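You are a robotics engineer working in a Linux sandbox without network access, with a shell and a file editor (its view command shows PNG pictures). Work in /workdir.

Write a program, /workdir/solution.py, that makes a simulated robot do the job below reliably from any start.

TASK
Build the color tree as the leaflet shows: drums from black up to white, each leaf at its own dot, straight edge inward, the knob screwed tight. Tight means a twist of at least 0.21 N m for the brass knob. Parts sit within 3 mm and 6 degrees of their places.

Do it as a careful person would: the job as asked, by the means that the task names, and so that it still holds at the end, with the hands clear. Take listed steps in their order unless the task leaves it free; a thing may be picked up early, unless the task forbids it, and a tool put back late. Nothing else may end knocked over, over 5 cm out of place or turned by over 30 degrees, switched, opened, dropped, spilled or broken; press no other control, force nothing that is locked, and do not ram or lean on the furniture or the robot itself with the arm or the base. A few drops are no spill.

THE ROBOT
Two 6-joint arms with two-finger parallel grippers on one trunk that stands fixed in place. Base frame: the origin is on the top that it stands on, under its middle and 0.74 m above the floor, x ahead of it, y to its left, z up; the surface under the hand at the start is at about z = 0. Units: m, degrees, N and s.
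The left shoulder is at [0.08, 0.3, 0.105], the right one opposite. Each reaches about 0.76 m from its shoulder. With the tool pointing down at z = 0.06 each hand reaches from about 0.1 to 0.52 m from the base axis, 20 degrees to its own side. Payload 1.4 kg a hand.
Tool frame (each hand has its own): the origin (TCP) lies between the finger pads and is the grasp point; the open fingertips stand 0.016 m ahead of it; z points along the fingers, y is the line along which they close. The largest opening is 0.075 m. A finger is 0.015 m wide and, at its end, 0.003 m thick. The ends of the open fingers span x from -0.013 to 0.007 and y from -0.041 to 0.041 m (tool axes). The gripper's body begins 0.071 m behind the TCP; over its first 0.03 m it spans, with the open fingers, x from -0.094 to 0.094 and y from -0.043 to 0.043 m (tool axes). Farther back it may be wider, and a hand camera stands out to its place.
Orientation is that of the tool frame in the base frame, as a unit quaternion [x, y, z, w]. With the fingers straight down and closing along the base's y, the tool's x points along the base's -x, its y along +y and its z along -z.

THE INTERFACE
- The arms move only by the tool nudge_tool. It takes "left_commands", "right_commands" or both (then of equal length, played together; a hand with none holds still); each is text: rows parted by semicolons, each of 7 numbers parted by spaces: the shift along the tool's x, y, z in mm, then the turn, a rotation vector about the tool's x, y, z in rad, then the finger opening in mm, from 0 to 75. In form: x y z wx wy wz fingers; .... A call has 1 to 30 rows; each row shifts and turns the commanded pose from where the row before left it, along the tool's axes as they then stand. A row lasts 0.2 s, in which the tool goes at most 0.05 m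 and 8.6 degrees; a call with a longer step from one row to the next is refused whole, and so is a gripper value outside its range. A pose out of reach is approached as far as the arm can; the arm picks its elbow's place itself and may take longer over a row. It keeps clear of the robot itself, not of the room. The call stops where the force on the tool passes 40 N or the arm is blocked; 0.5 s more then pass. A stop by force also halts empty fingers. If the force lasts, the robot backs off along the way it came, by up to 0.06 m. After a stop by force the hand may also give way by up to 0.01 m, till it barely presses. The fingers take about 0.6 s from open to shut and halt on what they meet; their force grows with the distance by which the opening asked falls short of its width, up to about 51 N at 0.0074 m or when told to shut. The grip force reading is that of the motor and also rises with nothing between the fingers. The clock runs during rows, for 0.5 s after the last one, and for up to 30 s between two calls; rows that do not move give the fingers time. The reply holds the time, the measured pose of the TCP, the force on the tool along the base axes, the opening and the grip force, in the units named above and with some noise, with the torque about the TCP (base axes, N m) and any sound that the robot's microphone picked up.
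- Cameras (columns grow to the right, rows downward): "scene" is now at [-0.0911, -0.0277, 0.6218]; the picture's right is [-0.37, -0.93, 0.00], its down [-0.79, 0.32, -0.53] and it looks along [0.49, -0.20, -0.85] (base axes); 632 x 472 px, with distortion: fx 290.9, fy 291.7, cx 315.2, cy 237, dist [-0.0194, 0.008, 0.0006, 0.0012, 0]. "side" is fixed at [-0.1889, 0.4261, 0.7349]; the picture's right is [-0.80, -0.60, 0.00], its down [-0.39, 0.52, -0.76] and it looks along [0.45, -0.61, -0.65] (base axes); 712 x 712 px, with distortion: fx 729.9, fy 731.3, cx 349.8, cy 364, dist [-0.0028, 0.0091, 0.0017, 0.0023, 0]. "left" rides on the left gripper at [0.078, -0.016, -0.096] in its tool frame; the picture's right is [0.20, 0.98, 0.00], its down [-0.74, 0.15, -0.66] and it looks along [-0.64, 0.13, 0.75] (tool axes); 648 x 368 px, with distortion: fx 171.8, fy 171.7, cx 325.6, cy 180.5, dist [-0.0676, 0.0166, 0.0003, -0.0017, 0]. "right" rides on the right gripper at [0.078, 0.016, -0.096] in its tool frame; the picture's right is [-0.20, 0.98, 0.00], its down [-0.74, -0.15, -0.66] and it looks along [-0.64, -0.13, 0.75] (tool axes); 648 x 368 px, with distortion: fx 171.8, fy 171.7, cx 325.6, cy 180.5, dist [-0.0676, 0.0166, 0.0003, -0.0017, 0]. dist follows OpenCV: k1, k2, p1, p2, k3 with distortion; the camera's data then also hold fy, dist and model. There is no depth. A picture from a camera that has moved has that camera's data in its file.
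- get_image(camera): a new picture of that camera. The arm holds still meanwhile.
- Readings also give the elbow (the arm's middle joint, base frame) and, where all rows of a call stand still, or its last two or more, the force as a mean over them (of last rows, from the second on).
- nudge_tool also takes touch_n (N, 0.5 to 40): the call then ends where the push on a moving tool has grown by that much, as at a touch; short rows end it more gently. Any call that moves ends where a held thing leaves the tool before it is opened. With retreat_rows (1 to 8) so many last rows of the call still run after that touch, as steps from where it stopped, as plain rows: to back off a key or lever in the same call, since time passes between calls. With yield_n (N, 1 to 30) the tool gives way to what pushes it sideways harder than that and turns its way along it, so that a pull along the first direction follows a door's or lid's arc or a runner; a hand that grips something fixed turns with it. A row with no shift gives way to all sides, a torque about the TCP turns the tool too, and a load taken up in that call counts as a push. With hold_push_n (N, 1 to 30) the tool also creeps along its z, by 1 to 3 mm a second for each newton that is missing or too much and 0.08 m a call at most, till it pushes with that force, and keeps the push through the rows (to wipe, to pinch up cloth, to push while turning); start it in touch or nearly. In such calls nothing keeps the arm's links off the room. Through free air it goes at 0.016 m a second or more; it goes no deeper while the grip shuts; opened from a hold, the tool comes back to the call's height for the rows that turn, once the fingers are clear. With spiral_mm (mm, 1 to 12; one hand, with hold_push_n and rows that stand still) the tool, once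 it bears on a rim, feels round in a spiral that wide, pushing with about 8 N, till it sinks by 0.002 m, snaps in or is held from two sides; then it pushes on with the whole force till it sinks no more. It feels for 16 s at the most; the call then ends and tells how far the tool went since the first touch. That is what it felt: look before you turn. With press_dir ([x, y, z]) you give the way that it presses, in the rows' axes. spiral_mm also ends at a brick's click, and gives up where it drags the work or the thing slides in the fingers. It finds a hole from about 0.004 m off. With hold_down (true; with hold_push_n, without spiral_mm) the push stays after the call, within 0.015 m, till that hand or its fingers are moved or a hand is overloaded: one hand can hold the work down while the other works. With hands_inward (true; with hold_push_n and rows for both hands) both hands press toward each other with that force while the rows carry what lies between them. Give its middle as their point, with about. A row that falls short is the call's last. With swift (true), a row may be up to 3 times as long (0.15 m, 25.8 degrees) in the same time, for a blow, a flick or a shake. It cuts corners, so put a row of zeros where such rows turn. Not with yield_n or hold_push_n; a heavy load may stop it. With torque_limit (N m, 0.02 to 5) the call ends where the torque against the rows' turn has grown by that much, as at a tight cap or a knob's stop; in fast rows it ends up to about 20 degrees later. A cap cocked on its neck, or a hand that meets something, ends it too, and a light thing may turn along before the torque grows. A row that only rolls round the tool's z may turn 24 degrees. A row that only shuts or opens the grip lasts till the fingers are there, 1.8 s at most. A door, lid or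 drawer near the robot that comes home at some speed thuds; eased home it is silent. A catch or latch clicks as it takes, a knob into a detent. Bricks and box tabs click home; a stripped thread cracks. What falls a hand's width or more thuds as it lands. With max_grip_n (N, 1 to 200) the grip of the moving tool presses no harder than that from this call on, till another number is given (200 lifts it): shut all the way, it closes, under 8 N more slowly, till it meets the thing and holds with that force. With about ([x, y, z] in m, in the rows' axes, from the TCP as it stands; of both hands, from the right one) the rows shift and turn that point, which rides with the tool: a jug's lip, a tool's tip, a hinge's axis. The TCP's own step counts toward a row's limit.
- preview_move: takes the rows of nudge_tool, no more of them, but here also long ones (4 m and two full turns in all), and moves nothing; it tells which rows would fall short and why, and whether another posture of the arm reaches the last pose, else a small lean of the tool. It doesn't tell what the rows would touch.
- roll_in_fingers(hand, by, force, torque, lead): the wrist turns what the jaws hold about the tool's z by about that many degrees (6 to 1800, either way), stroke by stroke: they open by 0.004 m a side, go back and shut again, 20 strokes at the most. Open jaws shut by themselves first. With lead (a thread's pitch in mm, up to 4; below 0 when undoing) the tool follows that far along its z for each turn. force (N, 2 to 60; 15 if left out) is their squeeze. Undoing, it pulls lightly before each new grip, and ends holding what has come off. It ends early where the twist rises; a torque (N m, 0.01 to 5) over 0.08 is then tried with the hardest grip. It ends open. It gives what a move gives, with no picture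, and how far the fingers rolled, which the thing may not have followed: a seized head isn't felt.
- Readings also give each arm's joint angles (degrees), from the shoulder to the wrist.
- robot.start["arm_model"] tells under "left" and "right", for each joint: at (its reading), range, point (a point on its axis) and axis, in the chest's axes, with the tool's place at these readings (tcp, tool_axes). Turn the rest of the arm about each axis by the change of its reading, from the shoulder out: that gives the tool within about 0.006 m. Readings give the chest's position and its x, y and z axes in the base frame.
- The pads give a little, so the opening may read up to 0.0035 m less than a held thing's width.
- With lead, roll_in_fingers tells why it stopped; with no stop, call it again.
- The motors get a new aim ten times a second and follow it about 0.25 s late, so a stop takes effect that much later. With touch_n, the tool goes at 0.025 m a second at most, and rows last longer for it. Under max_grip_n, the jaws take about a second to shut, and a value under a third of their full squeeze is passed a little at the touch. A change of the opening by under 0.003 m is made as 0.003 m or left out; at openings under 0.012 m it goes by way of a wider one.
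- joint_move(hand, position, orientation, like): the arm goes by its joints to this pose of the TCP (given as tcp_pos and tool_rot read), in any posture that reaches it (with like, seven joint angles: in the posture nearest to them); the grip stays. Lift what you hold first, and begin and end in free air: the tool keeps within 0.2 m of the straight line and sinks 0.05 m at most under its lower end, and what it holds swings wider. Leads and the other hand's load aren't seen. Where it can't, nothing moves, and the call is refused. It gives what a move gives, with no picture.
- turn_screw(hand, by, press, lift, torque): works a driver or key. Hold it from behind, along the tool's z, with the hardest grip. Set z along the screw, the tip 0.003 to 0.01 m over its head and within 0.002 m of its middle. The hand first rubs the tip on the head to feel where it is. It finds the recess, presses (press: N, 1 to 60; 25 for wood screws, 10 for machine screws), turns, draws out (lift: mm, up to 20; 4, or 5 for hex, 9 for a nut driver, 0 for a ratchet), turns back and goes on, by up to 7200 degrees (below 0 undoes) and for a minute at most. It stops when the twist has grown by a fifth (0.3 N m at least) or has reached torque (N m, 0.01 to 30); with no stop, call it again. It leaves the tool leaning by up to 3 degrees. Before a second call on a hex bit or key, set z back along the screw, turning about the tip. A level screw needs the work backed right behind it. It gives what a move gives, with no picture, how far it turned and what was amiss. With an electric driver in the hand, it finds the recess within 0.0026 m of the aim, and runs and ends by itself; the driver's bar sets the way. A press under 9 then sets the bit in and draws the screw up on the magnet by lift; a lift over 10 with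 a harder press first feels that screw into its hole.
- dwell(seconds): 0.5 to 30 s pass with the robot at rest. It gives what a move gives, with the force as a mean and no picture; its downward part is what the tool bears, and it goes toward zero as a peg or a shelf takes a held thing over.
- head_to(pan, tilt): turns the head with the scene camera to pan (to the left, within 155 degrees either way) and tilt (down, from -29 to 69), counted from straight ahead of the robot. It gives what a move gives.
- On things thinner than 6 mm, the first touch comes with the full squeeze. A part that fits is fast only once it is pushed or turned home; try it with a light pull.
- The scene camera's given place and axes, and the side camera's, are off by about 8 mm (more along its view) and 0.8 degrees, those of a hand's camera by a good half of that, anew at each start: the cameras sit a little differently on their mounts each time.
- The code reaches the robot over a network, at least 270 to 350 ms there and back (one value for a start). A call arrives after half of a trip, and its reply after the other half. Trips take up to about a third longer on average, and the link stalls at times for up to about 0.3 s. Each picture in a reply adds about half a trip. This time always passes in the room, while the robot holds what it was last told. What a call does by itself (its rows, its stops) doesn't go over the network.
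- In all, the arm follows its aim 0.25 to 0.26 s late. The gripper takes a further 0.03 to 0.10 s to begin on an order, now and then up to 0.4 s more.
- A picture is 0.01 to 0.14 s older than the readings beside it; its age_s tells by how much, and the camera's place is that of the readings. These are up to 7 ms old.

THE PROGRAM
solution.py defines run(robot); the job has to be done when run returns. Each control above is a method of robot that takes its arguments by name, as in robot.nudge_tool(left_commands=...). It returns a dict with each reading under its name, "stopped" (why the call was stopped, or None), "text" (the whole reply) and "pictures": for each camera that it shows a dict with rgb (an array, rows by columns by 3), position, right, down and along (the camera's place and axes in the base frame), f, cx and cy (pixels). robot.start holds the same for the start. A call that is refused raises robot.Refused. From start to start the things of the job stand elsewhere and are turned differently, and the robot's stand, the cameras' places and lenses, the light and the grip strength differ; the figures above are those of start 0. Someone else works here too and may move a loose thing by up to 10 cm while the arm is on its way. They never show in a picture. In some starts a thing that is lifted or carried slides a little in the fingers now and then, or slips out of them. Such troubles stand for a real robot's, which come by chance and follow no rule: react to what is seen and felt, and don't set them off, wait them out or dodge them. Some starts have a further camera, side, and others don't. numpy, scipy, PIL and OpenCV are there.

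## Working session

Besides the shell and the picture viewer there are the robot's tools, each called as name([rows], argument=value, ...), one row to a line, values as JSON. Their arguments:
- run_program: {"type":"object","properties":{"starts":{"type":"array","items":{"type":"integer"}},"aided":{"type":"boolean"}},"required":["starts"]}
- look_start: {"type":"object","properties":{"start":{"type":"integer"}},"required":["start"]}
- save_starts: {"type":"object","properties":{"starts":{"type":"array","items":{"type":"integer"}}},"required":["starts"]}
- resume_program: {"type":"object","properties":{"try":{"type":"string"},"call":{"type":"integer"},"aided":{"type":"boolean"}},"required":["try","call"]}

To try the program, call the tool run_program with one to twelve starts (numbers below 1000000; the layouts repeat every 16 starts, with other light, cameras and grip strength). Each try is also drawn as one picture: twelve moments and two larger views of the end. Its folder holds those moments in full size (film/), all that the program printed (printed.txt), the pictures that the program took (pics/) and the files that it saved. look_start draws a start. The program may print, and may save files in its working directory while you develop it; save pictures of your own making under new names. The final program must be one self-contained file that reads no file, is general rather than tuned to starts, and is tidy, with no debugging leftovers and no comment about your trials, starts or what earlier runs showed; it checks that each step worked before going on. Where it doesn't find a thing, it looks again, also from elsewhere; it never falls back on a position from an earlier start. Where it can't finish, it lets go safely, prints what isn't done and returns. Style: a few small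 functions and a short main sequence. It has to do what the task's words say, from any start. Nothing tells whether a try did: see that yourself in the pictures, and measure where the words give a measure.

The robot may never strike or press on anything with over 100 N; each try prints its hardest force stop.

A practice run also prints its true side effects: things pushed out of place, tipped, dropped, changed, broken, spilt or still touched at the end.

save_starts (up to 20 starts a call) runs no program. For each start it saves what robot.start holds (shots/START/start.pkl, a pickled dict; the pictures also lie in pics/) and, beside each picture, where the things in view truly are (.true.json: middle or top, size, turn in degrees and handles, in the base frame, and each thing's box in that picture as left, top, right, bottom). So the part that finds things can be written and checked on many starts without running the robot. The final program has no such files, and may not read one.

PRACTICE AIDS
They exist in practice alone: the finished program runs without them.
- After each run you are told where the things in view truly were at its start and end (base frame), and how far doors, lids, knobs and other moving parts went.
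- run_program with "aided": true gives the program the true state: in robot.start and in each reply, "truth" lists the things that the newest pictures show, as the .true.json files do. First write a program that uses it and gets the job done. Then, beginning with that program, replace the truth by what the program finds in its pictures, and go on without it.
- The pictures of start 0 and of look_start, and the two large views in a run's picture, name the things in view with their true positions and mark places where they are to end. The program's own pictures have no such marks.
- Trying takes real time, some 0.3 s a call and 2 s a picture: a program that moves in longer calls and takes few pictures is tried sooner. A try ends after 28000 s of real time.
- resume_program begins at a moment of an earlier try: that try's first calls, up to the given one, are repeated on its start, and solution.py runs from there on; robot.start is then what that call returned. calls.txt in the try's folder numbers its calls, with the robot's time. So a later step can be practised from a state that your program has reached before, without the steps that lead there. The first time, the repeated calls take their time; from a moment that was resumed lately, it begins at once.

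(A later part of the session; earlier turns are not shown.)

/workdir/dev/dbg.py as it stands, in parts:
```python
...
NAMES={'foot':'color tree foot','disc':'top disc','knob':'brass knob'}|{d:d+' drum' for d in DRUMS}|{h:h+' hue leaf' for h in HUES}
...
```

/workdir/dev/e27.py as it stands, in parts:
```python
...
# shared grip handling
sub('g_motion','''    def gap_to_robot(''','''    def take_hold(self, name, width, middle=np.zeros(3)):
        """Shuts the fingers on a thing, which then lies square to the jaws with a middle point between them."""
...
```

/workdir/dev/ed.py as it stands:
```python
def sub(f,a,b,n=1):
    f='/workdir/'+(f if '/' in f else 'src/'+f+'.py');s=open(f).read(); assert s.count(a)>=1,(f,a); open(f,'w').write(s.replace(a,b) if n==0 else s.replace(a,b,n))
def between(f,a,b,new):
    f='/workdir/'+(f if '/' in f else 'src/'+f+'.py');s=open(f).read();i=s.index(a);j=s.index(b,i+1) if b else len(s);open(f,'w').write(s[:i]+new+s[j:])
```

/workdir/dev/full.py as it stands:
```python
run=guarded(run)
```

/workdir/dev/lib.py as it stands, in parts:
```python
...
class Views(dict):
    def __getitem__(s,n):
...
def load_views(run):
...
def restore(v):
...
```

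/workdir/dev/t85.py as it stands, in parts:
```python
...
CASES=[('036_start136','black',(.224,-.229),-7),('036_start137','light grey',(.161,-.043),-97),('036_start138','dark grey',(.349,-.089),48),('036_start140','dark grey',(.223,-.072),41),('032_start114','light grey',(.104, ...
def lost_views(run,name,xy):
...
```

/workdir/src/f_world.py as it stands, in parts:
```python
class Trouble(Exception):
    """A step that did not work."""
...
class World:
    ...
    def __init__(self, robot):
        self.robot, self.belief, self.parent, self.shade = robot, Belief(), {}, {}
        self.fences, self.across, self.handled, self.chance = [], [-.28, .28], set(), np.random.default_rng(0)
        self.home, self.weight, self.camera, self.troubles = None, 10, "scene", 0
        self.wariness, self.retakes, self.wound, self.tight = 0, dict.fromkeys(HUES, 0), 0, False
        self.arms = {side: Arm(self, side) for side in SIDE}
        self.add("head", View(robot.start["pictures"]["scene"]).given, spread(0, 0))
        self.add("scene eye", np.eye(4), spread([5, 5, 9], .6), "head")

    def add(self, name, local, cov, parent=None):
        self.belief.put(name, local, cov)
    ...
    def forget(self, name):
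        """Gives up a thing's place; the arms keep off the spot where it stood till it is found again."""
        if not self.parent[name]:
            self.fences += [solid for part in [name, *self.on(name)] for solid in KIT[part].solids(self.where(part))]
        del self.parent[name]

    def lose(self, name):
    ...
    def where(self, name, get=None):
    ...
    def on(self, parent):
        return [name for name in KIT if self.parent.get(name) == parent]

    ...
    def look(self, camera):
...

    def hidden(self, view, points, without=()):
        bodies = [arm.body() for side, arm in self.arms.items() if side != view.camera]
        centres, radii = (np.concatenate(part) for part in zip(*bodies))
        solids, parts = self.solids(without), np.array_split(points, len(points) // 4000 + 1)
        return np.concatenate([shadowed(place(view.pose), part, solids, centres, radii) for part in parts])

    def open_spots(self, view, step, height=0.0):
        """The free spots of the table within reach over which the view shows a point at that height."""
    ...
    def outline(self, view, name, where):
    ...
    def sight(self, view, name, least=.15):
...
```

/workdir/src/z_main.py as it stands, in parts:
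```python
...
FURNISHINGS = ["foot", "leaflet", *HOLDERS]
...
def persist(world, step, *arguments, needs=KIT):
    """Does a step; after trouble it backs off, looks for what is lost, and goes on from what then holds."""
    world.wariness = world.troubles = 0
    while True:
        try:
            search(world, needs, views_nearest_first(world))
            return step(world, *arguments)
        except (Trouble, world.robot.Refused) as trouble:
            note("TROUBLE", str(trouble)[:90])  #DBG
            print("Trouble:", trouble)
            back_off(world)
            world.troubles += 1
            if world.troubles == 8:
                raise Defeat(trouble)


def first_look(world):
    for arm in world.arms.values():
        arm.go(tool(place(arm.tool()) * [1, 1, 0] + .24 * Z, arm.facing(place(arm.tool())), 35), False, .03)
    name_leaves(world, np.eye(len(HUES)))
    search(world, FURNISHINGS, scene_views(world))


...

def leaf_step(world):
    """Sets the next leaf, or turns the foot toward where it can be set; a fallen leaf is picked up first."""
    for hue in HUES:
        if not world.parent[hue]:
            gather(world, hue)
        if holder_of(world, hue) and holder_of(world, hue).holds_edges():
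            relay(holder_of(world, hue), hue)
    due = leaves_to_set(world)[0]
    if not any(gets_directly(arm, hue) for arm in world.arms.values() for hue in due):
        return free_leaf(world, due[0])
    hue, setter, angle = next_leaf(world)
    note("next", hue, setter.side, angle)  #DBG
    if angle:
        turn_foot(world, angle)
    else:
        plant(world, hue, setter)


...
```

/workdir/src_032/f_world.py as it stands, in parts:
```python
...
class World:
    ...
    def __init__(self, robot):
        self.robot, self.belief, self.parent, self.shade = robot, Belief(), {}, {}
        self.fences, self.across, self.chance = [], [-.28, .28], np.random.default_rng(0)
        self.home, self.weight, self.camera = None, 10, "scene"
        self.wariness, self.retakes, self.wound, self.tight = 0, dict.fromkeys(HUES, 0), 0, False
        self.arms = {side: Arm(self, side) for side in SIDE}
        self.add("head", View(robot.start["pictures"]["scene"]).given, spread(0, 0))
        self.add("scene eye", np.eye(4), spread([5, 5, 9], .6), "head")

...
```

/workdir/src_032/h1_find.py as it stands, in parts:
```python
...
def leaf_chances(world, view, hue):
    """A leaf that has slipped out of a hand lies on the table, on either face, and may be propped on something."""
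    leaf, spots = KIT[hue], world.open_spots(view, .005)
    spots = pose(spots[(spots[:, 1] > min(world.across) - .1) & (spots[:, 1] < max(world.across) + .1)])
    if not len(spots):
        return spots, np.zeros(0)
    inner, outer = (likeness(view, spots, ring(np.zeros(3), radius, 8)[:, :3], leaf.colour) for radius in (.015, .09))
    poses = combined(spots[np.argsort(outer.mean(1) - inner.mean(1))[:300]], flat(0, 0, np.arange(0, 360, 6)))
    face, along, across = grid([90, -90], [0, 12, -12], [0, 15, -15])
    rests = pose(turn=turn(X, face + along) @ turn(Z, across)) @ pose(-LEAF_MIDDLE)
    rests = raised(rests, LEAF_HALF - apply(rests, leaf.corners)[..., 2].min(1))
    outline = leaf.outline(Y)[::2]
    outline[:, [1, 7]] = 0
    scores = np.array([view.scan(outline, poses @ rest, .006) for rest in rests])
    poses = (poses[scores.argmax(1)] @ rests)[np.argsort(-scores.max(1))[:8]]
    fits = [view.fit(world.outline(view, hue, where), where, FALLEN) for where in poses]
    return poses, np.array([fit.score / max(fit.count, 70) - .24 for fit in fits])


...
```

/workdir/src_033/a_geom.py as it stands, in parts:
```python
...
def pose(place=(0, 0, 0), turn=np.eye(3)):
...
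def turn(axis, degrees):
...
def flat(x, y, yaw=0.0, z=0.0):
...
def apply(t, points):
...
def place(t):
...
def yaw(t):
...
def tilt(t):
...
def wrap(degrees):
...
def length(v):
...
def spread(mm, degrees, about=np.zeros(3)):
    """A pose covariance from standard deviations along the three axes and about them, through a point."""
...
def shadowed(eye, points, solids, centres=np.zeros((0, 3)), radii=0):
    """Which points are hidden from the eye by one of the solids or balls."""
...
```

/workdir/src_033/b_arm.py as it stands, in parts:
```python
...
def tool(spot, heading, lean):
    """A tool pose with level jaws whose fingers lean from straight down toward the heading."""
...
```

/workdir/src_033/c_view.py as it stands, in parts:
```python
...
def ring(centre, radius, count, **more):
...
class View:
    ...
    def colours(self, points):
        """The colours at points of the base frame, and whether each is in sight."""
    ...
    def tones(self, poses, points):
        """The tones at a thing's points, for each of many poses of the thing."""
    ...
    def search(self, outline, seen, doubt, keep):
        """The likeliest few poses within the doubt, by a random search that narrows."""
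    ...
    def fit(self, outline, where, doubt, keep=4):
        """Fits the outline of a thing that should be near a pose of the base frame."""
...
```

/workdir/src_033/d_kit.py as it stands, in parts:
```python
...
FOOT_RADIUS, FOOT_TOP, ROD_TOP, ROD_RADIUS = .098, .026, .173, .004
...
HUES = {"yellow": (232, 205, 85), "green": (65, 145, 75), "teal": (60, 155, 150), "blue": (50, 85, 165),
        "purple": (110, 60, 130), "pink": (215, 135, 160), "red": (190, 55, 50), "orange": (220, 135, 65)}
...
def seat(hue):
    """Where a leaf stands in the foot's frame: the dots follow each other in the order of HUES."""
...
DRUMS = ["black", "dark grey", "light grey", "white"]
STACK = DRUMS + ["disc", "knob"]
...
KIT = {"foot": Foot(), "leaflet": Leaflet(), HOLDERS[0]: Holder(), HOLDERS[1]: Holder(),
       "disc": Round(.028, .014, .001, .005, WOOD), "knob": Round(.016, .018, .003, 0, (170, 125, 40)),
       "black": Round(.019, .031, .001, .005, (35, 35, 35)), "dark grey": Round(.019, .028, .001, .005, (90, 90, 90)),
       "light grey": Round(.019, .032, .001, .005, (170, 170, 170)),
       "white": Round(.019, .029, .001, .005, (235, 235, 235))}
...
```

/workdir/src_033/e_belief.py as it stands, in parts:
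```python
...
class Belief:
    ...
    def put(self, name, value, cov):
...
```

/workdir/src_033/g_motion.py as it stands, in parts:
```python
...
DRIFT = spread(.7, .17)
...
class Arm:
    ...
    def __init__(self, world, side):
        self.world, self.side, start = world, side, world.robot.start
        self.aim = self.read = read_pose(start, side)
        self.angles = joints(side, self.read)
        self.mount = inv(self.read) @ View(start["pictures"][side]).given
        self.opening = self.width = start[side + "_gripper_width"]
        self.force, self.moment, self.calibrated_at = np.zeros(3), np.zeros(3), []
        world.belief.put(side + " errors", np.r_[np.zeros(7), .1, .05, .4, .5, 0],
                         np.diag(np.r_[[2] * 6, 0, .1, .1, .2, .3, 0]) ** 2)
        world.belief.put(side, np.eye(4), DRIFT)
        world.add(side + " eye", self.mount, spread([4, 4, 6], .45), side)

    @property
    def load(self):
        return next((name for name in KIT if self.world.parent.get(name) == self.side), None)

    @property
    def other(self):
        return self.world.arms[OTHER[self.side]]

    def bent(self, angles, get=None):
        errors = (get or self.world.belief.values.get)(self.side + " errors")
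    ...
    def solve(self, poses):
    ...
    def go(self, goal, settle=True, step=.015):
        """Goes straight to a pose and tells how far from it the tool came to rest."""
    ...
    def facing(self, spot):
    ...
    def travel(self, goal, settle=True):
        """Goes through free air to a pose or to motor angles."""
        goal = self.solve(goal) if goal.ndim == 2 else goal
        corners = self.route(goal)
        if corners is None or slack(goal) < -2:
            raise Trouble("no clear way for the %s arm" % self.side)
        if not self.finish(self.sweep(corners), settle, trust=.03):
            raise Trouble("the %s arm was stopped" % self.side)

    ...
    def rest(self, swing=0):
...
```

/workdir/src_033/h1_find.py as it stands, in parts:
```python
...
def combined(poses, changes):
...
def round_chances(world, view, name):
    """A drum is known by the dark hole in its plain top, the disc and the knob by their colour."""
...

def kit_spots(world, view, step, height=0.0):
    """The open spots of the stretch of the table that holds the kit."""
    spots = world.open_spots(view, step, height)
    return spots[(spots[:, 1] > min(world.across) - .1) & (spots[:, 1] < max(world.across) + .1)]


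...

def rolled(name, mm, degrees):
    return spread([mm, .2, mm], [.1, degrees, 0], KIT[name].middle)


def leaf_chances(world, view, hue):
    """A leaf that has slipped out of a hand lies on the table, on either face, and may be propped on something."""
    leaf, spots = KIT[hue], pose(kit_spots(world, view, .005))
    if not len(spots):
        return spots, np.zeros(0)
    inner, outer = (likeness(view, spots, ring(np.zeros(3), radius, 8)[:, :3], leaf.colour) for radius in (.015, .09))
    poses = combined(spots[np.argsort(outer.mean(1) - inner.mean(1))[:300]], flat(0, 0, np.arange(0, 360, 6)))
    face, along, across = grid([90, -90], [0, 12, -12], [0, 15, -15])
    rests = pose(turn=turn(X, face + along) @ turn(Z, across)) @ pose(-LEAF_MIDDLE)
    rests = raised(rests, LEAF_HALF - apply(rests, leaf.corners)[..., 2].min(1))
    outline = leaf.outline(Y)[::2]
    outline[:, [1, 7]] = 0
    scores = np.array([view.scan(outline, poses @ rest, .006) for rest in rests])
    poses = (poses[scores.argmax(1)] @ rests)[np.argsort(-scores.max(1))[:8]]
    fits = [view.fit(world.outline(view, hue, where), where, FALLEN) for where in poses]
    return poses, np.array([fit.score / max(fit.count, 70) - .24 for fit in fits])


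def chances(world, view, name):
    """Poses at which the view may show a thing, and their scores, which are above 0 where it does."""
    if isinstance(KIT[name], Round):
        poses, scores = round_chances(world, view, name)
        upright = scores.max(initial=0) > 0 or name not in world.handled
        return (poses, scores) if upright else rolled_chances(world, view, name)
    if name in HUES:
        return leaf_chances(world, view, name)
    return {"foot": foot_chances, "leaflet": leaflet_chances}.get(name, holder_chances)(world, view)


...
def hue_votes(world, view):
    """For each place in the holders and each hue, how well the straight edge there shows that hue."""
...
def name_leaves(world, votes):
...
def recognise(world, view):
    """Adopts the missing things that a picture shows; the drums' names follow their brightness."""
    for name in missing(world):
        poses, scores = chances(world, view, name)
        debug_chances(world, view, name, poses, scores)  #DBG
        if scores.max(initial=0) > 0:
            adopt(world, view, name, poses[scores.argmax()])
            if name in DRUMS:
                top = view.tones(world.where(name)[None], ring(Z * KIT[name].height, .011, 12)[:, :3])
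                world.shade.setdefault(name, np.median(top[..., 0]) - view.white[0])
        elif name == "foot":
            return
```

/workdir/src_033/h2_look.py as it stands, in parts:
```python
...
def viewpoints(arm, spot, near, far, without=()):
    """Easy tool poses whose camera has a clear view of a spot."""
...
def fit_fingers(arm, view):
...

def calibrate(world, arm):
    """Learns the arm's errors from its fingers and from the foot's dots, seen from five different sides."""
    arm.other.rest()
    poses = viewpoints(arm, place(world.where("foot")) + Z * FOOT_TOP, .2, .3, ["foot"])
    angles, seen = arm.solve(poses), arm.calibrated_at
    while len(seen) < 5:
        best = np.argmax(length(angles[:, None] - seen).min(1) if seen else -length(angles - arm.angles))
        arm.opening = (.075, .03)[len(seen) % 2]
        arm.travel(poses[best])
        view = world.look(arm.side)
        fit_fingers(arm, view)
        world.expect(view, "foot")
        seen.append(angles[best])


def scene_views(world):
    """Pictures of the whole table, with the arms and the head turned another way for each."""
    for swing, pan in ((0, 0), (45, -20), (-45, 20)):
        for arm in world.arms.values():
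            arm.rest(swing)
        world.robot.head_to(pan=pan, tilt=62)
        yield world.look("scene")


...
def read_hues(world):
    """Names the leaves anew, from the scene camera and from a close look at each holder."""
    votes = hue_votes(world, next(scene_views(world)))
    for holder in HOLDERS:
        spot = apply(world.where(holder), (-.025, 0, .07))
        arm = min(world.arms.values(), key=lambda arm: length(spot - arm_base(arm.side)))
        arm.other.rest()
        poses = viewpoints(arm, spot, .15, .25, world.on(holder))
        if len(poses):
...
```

```bash
cd /workdir/dev && python3 - <<'E'
from ed import *
# --- survey that starts anew, prior by last place, stops
sub('f_world','''        self.fences, self.across, self.handled, self.chance = [], [-.28, .28], set(), np.random.default_rng(0)
''','''        self.fences, self.across, self.chance = [], [-.28, .28], np.random.default_rng(0)
        self.handled, self.last_seen, self.tidy_view = set(), {}, None
''')
sub('f_world','''        self.add("scene eye", np.eye(4), spread([5, 5, 9], .6), "head")

''','''        self.unlearn()

    def unlearn(self):
        """Gives up all places and all that was learnt about the errors of the cameras and the arms."""
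        for name in self.on(None):
            self.forget(name)
        self.shade.clear()
        self.add("scene eye", np.eye(4), spread([5, 5, 9], .6), "head")
        for arm in self.arms.values():
            arm.unlearn()

''')
sub('f_world','return [name for name in KIT if self.parent.get(name) == parent]','return [name for name in KIT if name in self.parent and self.parent[name] == parent]')
sub('f_world','''        del self.parent[name]
''','''        self.last_seen[name] = place(self.where(name)) * [1, 1, 0]
        del self.parent[name]
''')
sub('f_world','''    def hidden(self, view, points, without=()):''','''    def hidden(self, view, points, without=(), margin=0):''')
sub('f_world','shadowed(place(view.pose), part, solids, centres, radii) for','shadowed(place(view.pose), part, solids, centres, radii + margin) for')
between('g_motion','        self.force, self.moment, self.calibrated_at','    @property\n    def load','''        self.force, self.moment = np.zeros(3), np.zeros(3)

    def unlearn(self):
        """The errors are each joint's offset and its sag per N m of weight, a local drift, and the camera's seat."""
        self.world.belief.put(self.side + " errors", np.r_[np.zeros(7), .1, .05, .4, .5, 0],
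                              np.diag(np.r_[[2] * 6, 0, .1, .1, .2, .3, 0]) ** 2)
        self.world.belief.put(self.side, np.eye(4), DRIFT)
        self.world.add(self.side + " eye", self.mount, spread([4, 4, 6], .45), self.side)

''')
sub('g_motion','''            raise Trouble("the %s arm was stopped" % self.side)''','''            self.world.troubles += 3
            raise Trouble("the %s arm was stopped" % self.side)''')
sub('z_main','if world.troubles == 8:','if world.troubles >= 8:')
between('h2_look','def calibrate','def scene_views','''def check_foot(world):
    """What was learnt from the foot counts only if the scene camera still sees it in the same place."""
    if not any(world.sight(view, "foot", .25).good for view in scene_views(world)):
        raise Trouble("the foot has been moved")


def calibrate(world, arm):
    """Learns the arm's errors from its fingers and from the foot's dots, seen from five different sides."""
    arm.other.rest()
    poses = viewpoints(arm, place(world.where("foot")) + Z * FOOT_TOP, .2, .3, ["foot"])
    angles, tried, good = arm.solve(poses), [], 0
    while good < 5:
        if len(tried) == min(10, len(poses)):
            raise Trouble("the %s camera does not make out the foot" % arm.side)
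        best = np.argmax(length(angles[:, None] - tried).min(1) if tried else -length(angles - arm.angles))
        tried.append(angles[best])
        arm.opening = (.03, .075)[len(tried) % 2]
        arm.travel(poses[best])
        view = world.look(arm.side)
        fit_fingers(arm, view)
        if world.sight(view, "foot").good:
            good += 1
        else:
            check_foot(world)
    check_foot(world)


''')
sub('h2_look','''    votes = hue_votes(world, next(scene_views(world)))
''','''    world.tidy_view = next(scene_views(world))
    votes = hue_votes(world, world.tidy_view)
''')
between('z_main','def first_look','def leaf_step','''def raise_hands(world):
    for arm in world.arms.values():
        arm.go(tool(place(arm.tool()) * [1, 1, 0] + .24 * Z, arm.facing(place(arm.tool())), 35), False, .03)


def get_bearings(world):
    """Finds the things and learns the robot's errors, from scratch."""
    world.unlearn()
    name_leaves(world, np.eye(len(HUES)))
    search(world, FURNISHINGS, scene_views(world))
    for arm in world.arms.values():
        calibrate(world, arm)


def survey(world):
    persist(world, raise_hands, needs=[])
    persist(world, get_bearings, needs=[])
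    persist(world, read_hues, needs=FURNISHINGS)
    persist(world, sort_drums)


''')
between('h1_find','def kit_spots','def rolled(name','''def novelty(view, before, spots, radius):
    """How much the picture differs from an earlier one in a patch of that size at each spot."""
    points = np.vstack([ring(Z * radius, way * radius, count)[:, :3] for way, count in ((.3, 4), (.7, 12), (1.7, 16))])
    now, then = view.tones(pose(spots), points), before.tones(pose(spots), points)
    inner, outer = np.split(now - then, [16], 1)
    change = length(inner - np.median(outer, 1, keepdims=True)).clip(None, .3).mean(1)
    return change * (now.any(-1) & then.any(-1)).all(1)


def new_spots(world, view, name):
    """Where to look for a part on its side: at what is new on the table, or close up where it was last seen."""
    radius, found = KIT[name].radius, []
    if view.camera != "scene":
        return [world.last_seen[name]]
    spots = world.open_spots(view, .004, radius)
    spots = spots[(length(spots - world.last_seen[name]) < .3) & ~world.hidden(view, spots + radius * Z, margin=.02)]
    change = novelty(view, world.tidy_view, spots, radius)
    spots = spots[np.argsort(-change)[:(change > .15).sum()]]
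    while len(spots) and len(found) < 10:
        found.append(spots[0])
        spots = spots[length(spots - spots[0]) > .025]
    return found


def rolled_chances(world, view, name):
    """A round part that has slipped out of a hand may lie on its side."""
    part, spots = KIT[name], np.reshape(new_spots(world, view, name), (-1, 3))
    poses = combined(pose(spots), flat(0, 0, np.arange(0, 180, 20))) @ part.lying
    fits = [view.fit(world.outline(view, name, where), where, rolled(name, 4, 10), 2) for where in poses]
    found = view.pose @ np.reshape([fit.seen for fit in fits], (-1, 4, 4))
    poses = pose(apply(found, part.middle) * [1, 1, 0], turn(Z, yaw(found))) @ part.lying
    return poses, np.array([fit.score / max(fit.count, 45) - .26 for fit in fits])


''')
sub('h1_find','''    leaf, spots = KIT[hue], pose(kit_spots(world, view, .005))
''','''    leaf, spots = KIT[hue], world.open_spots(view, .005)
    spots = pose(spots[(spots[:, 1] > min(world.across) - .1) & (spots[:, 1] < max(world.across) + .1)])
''')
between('h1_find','''        upright = scores.max''','''    if name in HUES:''','''        if name in world.handled and scores.max(initial=0) < .15:
            poses, scores = map(np.concatenate, zip((poses, scores), rolled_chances(world, view, name)))
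        return poses, scores
''')
sub('h1_find','''        poses, scores = chances(world, view, name)
''','''        poses, scores = chances(world, view, name)
        if name in world.last_seen:
            scores = scores - .4 * np.maximum(length(place(poses) - world.last_seen[name]) - .2, 0)
''')
E
cat > t86.py <<'E'
from t85 import *
for run,name,xy,yw in [CASES[int(i)] for i in sys.argv[1:]]:
    V,ns=lost_views(run,name,xy);part=KIT[name]
    ref=[n for n,v in V.items() if v['camera']=='scene' and 11<n<20][0]
    for n in ns[:14]:
        w,view=restore(V[n]);c=np.array([[*xy,.019]]);w.handled.add(name);w.last_seen[name]=c[0]*[1,1,0]+[.004,-.003,0]
        w.tidy_view=before=View(V[ref]['picture']);before.pose=before.given@w.belief.values['scene eye']
        vis=view.colours(c)[1][0] and not w.hidden(view,c)[0]
        t=time.time();p,s=rolled_chances(w,view,name);m=apply(p,part.middle);ok=length(m-c)<.012
        print(run[-3:],n,view.camera,'vis' if vis else '---','true',f"{s[ok].max():.2f} ({wrap(2*(yaw(p[ok][s[ok].argmax()])-yw))/2:.0f})" if ok.any() else '-','false',f"{s[~ok].max():.2f} {m[~ok][s[~ok].argmax()][:2]}" if (~ok).any() else '-',len(s)//9,round(time.time()-t),flush=True)
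E
(timeout 280 python3 t86.py 0 1 > /tmp/a.txt 2>&1 &); timeout 280 python3 t86.py 2 3 4 2>&1 | head -50; cat /tmp/a.txt | head -40
```

```text
138 32 scene vis true 0.01 (30) false 0.06 [ 0.34 -0.09] 10 5
138 33 scene vis true -0.02 (31) false 0.00 [ 0.34 -0.09] 10 3
138 34 scene vis true -0.02 (32) false 0.05 [ 0.34 -0.09] 10 3
138 35 scene vis true 0.15 (-4) false 0.02 [ 0.33 -0.09] 10 3
138 36 scene vis true 0.13 (-3) false 0.10 [0.37 0.01] 10 3
138 37 left --- true -0.26 (-48) false - 1 0
138 38 right vis true 0.23 (1) false - 1 0
140 39 scene --- true - false -0.08 [ 0.46 -0.04] 6 2
140 40 scene --- true - false -0.08 [ 0.46 -0.04] 6 2
140 41 scene vis true 0.00 (-19) false -0.04 [ 0.21 -0.09] 5 2
140 42 scene vis true 0.06 (-2) false -0.07 [ 0.2  -0.09] 4 3
140 43 scene vis true 0.07 (-3) false -0.00 [0.45 0.12] 5 2
140 44 left --- true -0.26 (-41) false - 1 0
140 45 right vis true 0.01 (0) false - 1 0
140 46 left --- true -0.26 (-41) false - 1 0
140 47 right --- true -0.12 (9) false - 1 0
140 48 left vis true -0.06 (41) false -0.06 [ 0.22 -0.08] 1 0
140 49 right vis true -0.02 (-7) false - 1 0
114 33 right --- true -0.26 (-55) false - 1 0
114 34 scene vis true 0.21 (-1) false 0.07 [-0.09 -0.37] 10 4
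114 35 scene vis true 0.23 (-0) false -0.05 [ 0.09 -0.19] 10 4
114 36 scene vis true 0.20 (-0) false 0.02 [-0.09 -0.37] 10 3
114 37 scene vis true 0.24 (-1) false -0.08 [-0.09  0.04] 10 3
114 38 left --- true -0.26 (-55) false - 1 0
114 39 right --- true -0.26 (-55) false - 1 0
114 40 left --- true -0.26 (-55) false - 1 0
114 41 right --- true -0.26 (-55) false - 1 0
114 42 left --- true -0.26 (5) false - 1 0
114 43 right vis true 0.08 (1) false - 1 0
114 44 left vis true -0.08 (45) false -0.00 [ 0.1  -0.19] 1 0
114 45 right --- true -0.26 (-55) false - 1 0
114 46 scene vis true 0.21 (-2) false -0.08 [-0.09  0.04] 10 3
136 19 scene --- true - false -0.04 [ 0.49 -0.28] 6 4
136 20 scene --- true - false -0.02 [ 0.49 -0.28] 6 2
136 21 scene vis true 0.15 (-5) false -0.04 [ 0.24 -0.23] 8 3
136 22 scene vis true 0.32 (-2) false -0.03 [ 0.23 -0.2 ] 9 3
136 23 scene vis true - false -0.03 [ 0.22 -0.2 ] 6 2
136 24 left --- true -0.26 (7) false - 1 0
136 25 right vis true 0.25 (-0) false - 1 0
136 26 left --- true -0.26 (7) false - 1 0
136 27 right --- true -0.26 (7) false - 1 0
136 28 left --- true -0.26 (7) false - 1 0
136 29 right vis true 0.11 (1) false - 1 0
136 30 left vis true 0.28 (2) false - 1 0
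136 31 right --- true -0.26 (7) false - 1 0
137 46 scene vis true 0.20 (-2) false -0.04 [ 0.15 -0.07] 10 4
137 47 scene vis true 0.20 (-0) false -0.03 [0.13 0.14] 10 4
137 48 scene vis true 0.24 (-0) false 0.02 [ 0.16 -0.08] 10 3
137 49 scene vis true 0.20 (0) false -0.05 [ 0.13 -0.03] 10 3
137 50 scene vis true 0.15 (-0) false 0.04 [ 0.24 -0.3 ] 10 3
137 51 left vis true -0.14 (-83) false - 1 0
137 52 right --- true -0.26 (-83) false - 1 0
137 53 left --- true -0.26 (-83) false - 1 0
137 54 right --- true -0.26 (-83) false - 1 0
137 55 left vis true 0.06 (8) false - 1 0
137 56 right vis true 0.25 (1) false - 1 0
137 59 right vis true 0.16 (2) false - 1 0
137 61 right vis true 0.15 (1) false - 1 0
137 63 right --- true -0.26 (-83) false - 1 0
```

```bash
cd /workdir/dev && python3 - <<'E'
from ed import *
between('h1_find','def rolled_chances','def rolled(name','''def fallen_chances(world, view, name):
    """A round part that has slipped out of a hand stands somewhere near; a drum may also lie on its side."""
    rests = [(np.eye(4), spread([4, 4, .2], .1))]
    if name in DRUMS:
        rests += [(flat(0, 0, angle) @ KIT[name].lying, rolled(name, 4, 10)) for angle in range(0, 180, 20)]
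    fits = [view.fit(world.outline(view, name, pose(spot) @ rest), pose(spot) @ rest, doubt, 2)
            for spot in new_spots(world, view, name) for rest, doubt in rests]
    poses = view.pose @ np.reshape([fit.seen for fit in fits], (-1, 4, 4))
    return poses, np.array([fit.score / max(fit.count, 45) - .3 for fit in fits])


''')
sub('h1_find','rolled_chances(world, view, name)))','fallen_chances(world, view, name)))')
sub('h1_find','"""Where to look for a part on its side: at','"""Where to look for a fallen part: at')
E
cat > t87.py <<'E'
from t85 import *
for run in sys.argv[1:]:
    V=load_views(run);ref=[n for n,v in V.items() if v['camera']=='scene' and 11<n<20][0];k=0
    for n in V:
      v=dict.__getitem__(V,n)
      for name in STACK:
        t=v['truth'].get(NAMES[name])
        if not t or t[2]>.02 or n<=ref: continue
        lost=name not in v['parent']
        if not lost and (n+STACK.index(name)*3)%29: continue
        if lost and (k:=k+1)>12: continue
        w,view=restore(V[n]);c=np.array([t[:3]]);w.handled.add(name);w.last_seen[name]=c[0]*[1,1,0]+[.004,-.003,0];w.parent.pop(name,0)
        w.tidy_view=before=View(V[ref]['picture']);before.pose=before.given@w.belief.values['scene eye']
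        if not(view.colours(c)[1][0] and not w.hidden(view,c)[0]): continue
        s0=round_chances(w,view,name)[1].max(initial=-9)
        p,s=fallen_chances(w,view,name);m=apply(p,KIT[name].middle);ok=length(m-c)<.02;up=tilt(p)<45
        f=lambda m:f"{s[m].max(initial=-9):5.2f}"
        print(run[-3:],n,view.camera[0],name[:7].ljust(7),'LYING' if 45<t[4]<135 else 'up   ',f'scan {s0:5.2f} upfit',f(ok&up),'lying',f(ok&~up),'false',f(~ok),flush=True)
E
(timeout 280 python3 t87.py 036_start137 036_start136 > /tmp/a.txt 2>&1 &); timeout 280 python3 t87.py 036_start138 036_start140 2>&1 | head -50; cat /tmp/a.txt | head -40
```

```text
138 14 r knob    up    scan  0.14 upfit -0.00 lying -9.00 false -9.00
138 19 s black   up    scan  0.05 upfit -0.16 lying -0.08 false -0.08
138 20 s black   up    scan  0.06 upfit -0.16 lying -0.10 false -0.07
138 20 s white   up    scan  0.41 upfit -9.00 lying -9.00 false -9.00
138 26 r dark gr up    scan  0.21 upfit  0.32 lying -0.00 false -9.00
138 32 s dark gr LYING scan -0.11 upfit -0.09 lying  0.02 false -0.05
138 33 s dark gr LYING scan -0.10 upfit -0.10 lying -0.04 false -0.04
138 34 s dark gr LYING scan -0.11 upfit -0.10 lying  0.01 false -0.04
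138 35 s dark gr LYING scan -0.21 upfit -0.06 lying  0.11 false -0.06
138 36 s dark gr LYING scan -0.11 upfit -0.13 lying  0.09 false  0.06
138 38 r dark gr LYING scan -0.22 upfit -0.10 lying  0.19 false -9.00
140 19 r black   up    scan  0.13 upfit  0.11 lying -0.05 false -9.00
140 23 r light g up    scan -0.05 upfit -0.16 lying -0.14 false -9.00
140 24 s black   up    scan  0.16 upfit  0.14 lying  0.01 false -0.07
140 25 s black   up    scan  0.16 upfit  0.15 lying -0.00 false -0.08
140 29 r black   up    scan  0.07 upfit -0.13 lying -0.17 false -9.00
140 41 s dark gr LYING scan -0.24 upfit -0.14 lying -0.04 false -0.08
140 42 s dark gr LYING scan -0.11 upfit -0.13 lying  0.02 false -0.11
140 43 s dark gr LYING scan -0.28 upfit -0.14 lying  0.03 false -0.04
140 45 r dark gr LYING scan -0.30 upfit -0.16 lying -0.03 false -9.00
140 49 r white   up    scan -0.04 upfit  0.05 lying -0.13 false -9.00
137 34 s dark gr up    scan  0.04 upfit -0.01 lying -0.07 false  0.04
137 43 l knob    up    scan  0.23 upfit  0.08 lying -9.00 false -9.00
137 46 s light g LYING scan -0.18 upfit -0.01 lying  0.16 false -0.08
137 46 s disc    up    scan  0.26 upfit -9.00 lying -9.00 false -0.24
137 47 s light g LYING scan -0.18 upfit -0.09 lying  0.16 false -0.07
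137 48 s light g LYING scan -0.17 upfit -0.01 lying  0.20 false -0.02
137 49 s light g LYING scan -0.16 upfit -0.15 lying  0.16 false -0.09
137 49 s white   up    scan  0.34 upfit -9.00 lying -0.12 false  0.09
137 50 s light g LYING scan -0.16 upfit -0.11 lying  0.11 false  0.00
137 51 l light g LYING scan -0.35 upfit -0.22 lying -0.18 false -9.00
137 72 l knob    up    scan  0.11 upfit  0.17 lying -9.00 false -9.00
136 14 r knob    up    scan  0.23 upfit -0.12 lying -9.00 false -9.00
136 20 s white   up    scan  0.36 upfit -9.00 lying -9.00 false -0.08
136 21 s black   LYING scan -0.17 upfit -0.09 lying  0.11 false -0.12
```

```bash
cd /workdir && ls && wc -l src/* && cat fin.sh mk.sh && cat /tmp/sm.sh
```

```text
__pycache__
dev
fin.sh
mk.sh
pics
runs
shots
solution.py
solution_033.py
src
src_019
src_023
src_025
src_026
src_030
src_032
src_033
start0
tr.py
v
   133 src/a_geom.py
    93 src/b_arm.py
   183 src/c_view.py
   184 src/d_kit.py
    57 src/e_belief.py
   163 src/f_world.py
   280 src/g_motion.py
   211 src/h1_find.py
   118 src/h2_look.py
   113 src/h3_hand.py
   285 src/i_rounds.py
   246 src/j_leaves.py
   113 src/z_main.py
  2179 total
#!/bin/bash
# ./fin.sh [out] : the clean, self-contained program
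cat src/[a-z]*_*.py | grep -v '#DBG' > ${1:-solution.py}; python3 -m py_compile ${1:-solution.py}
#!/bin/bash
# ./mk.sh dev/xxx.py : debug build with an experiment main (dev/full.py = whole job)
cat src/[a-z]*_*.py dev/layouts.py dev/dbg.py "$@" > solution.py; python3 -m py_compile solution.py
for n in "$@"; do timeout 500 python3 dev/smoke.py $n 2>&1 | grep -v "tight\|aside" | tail -4 | cut -c1-200; done
```

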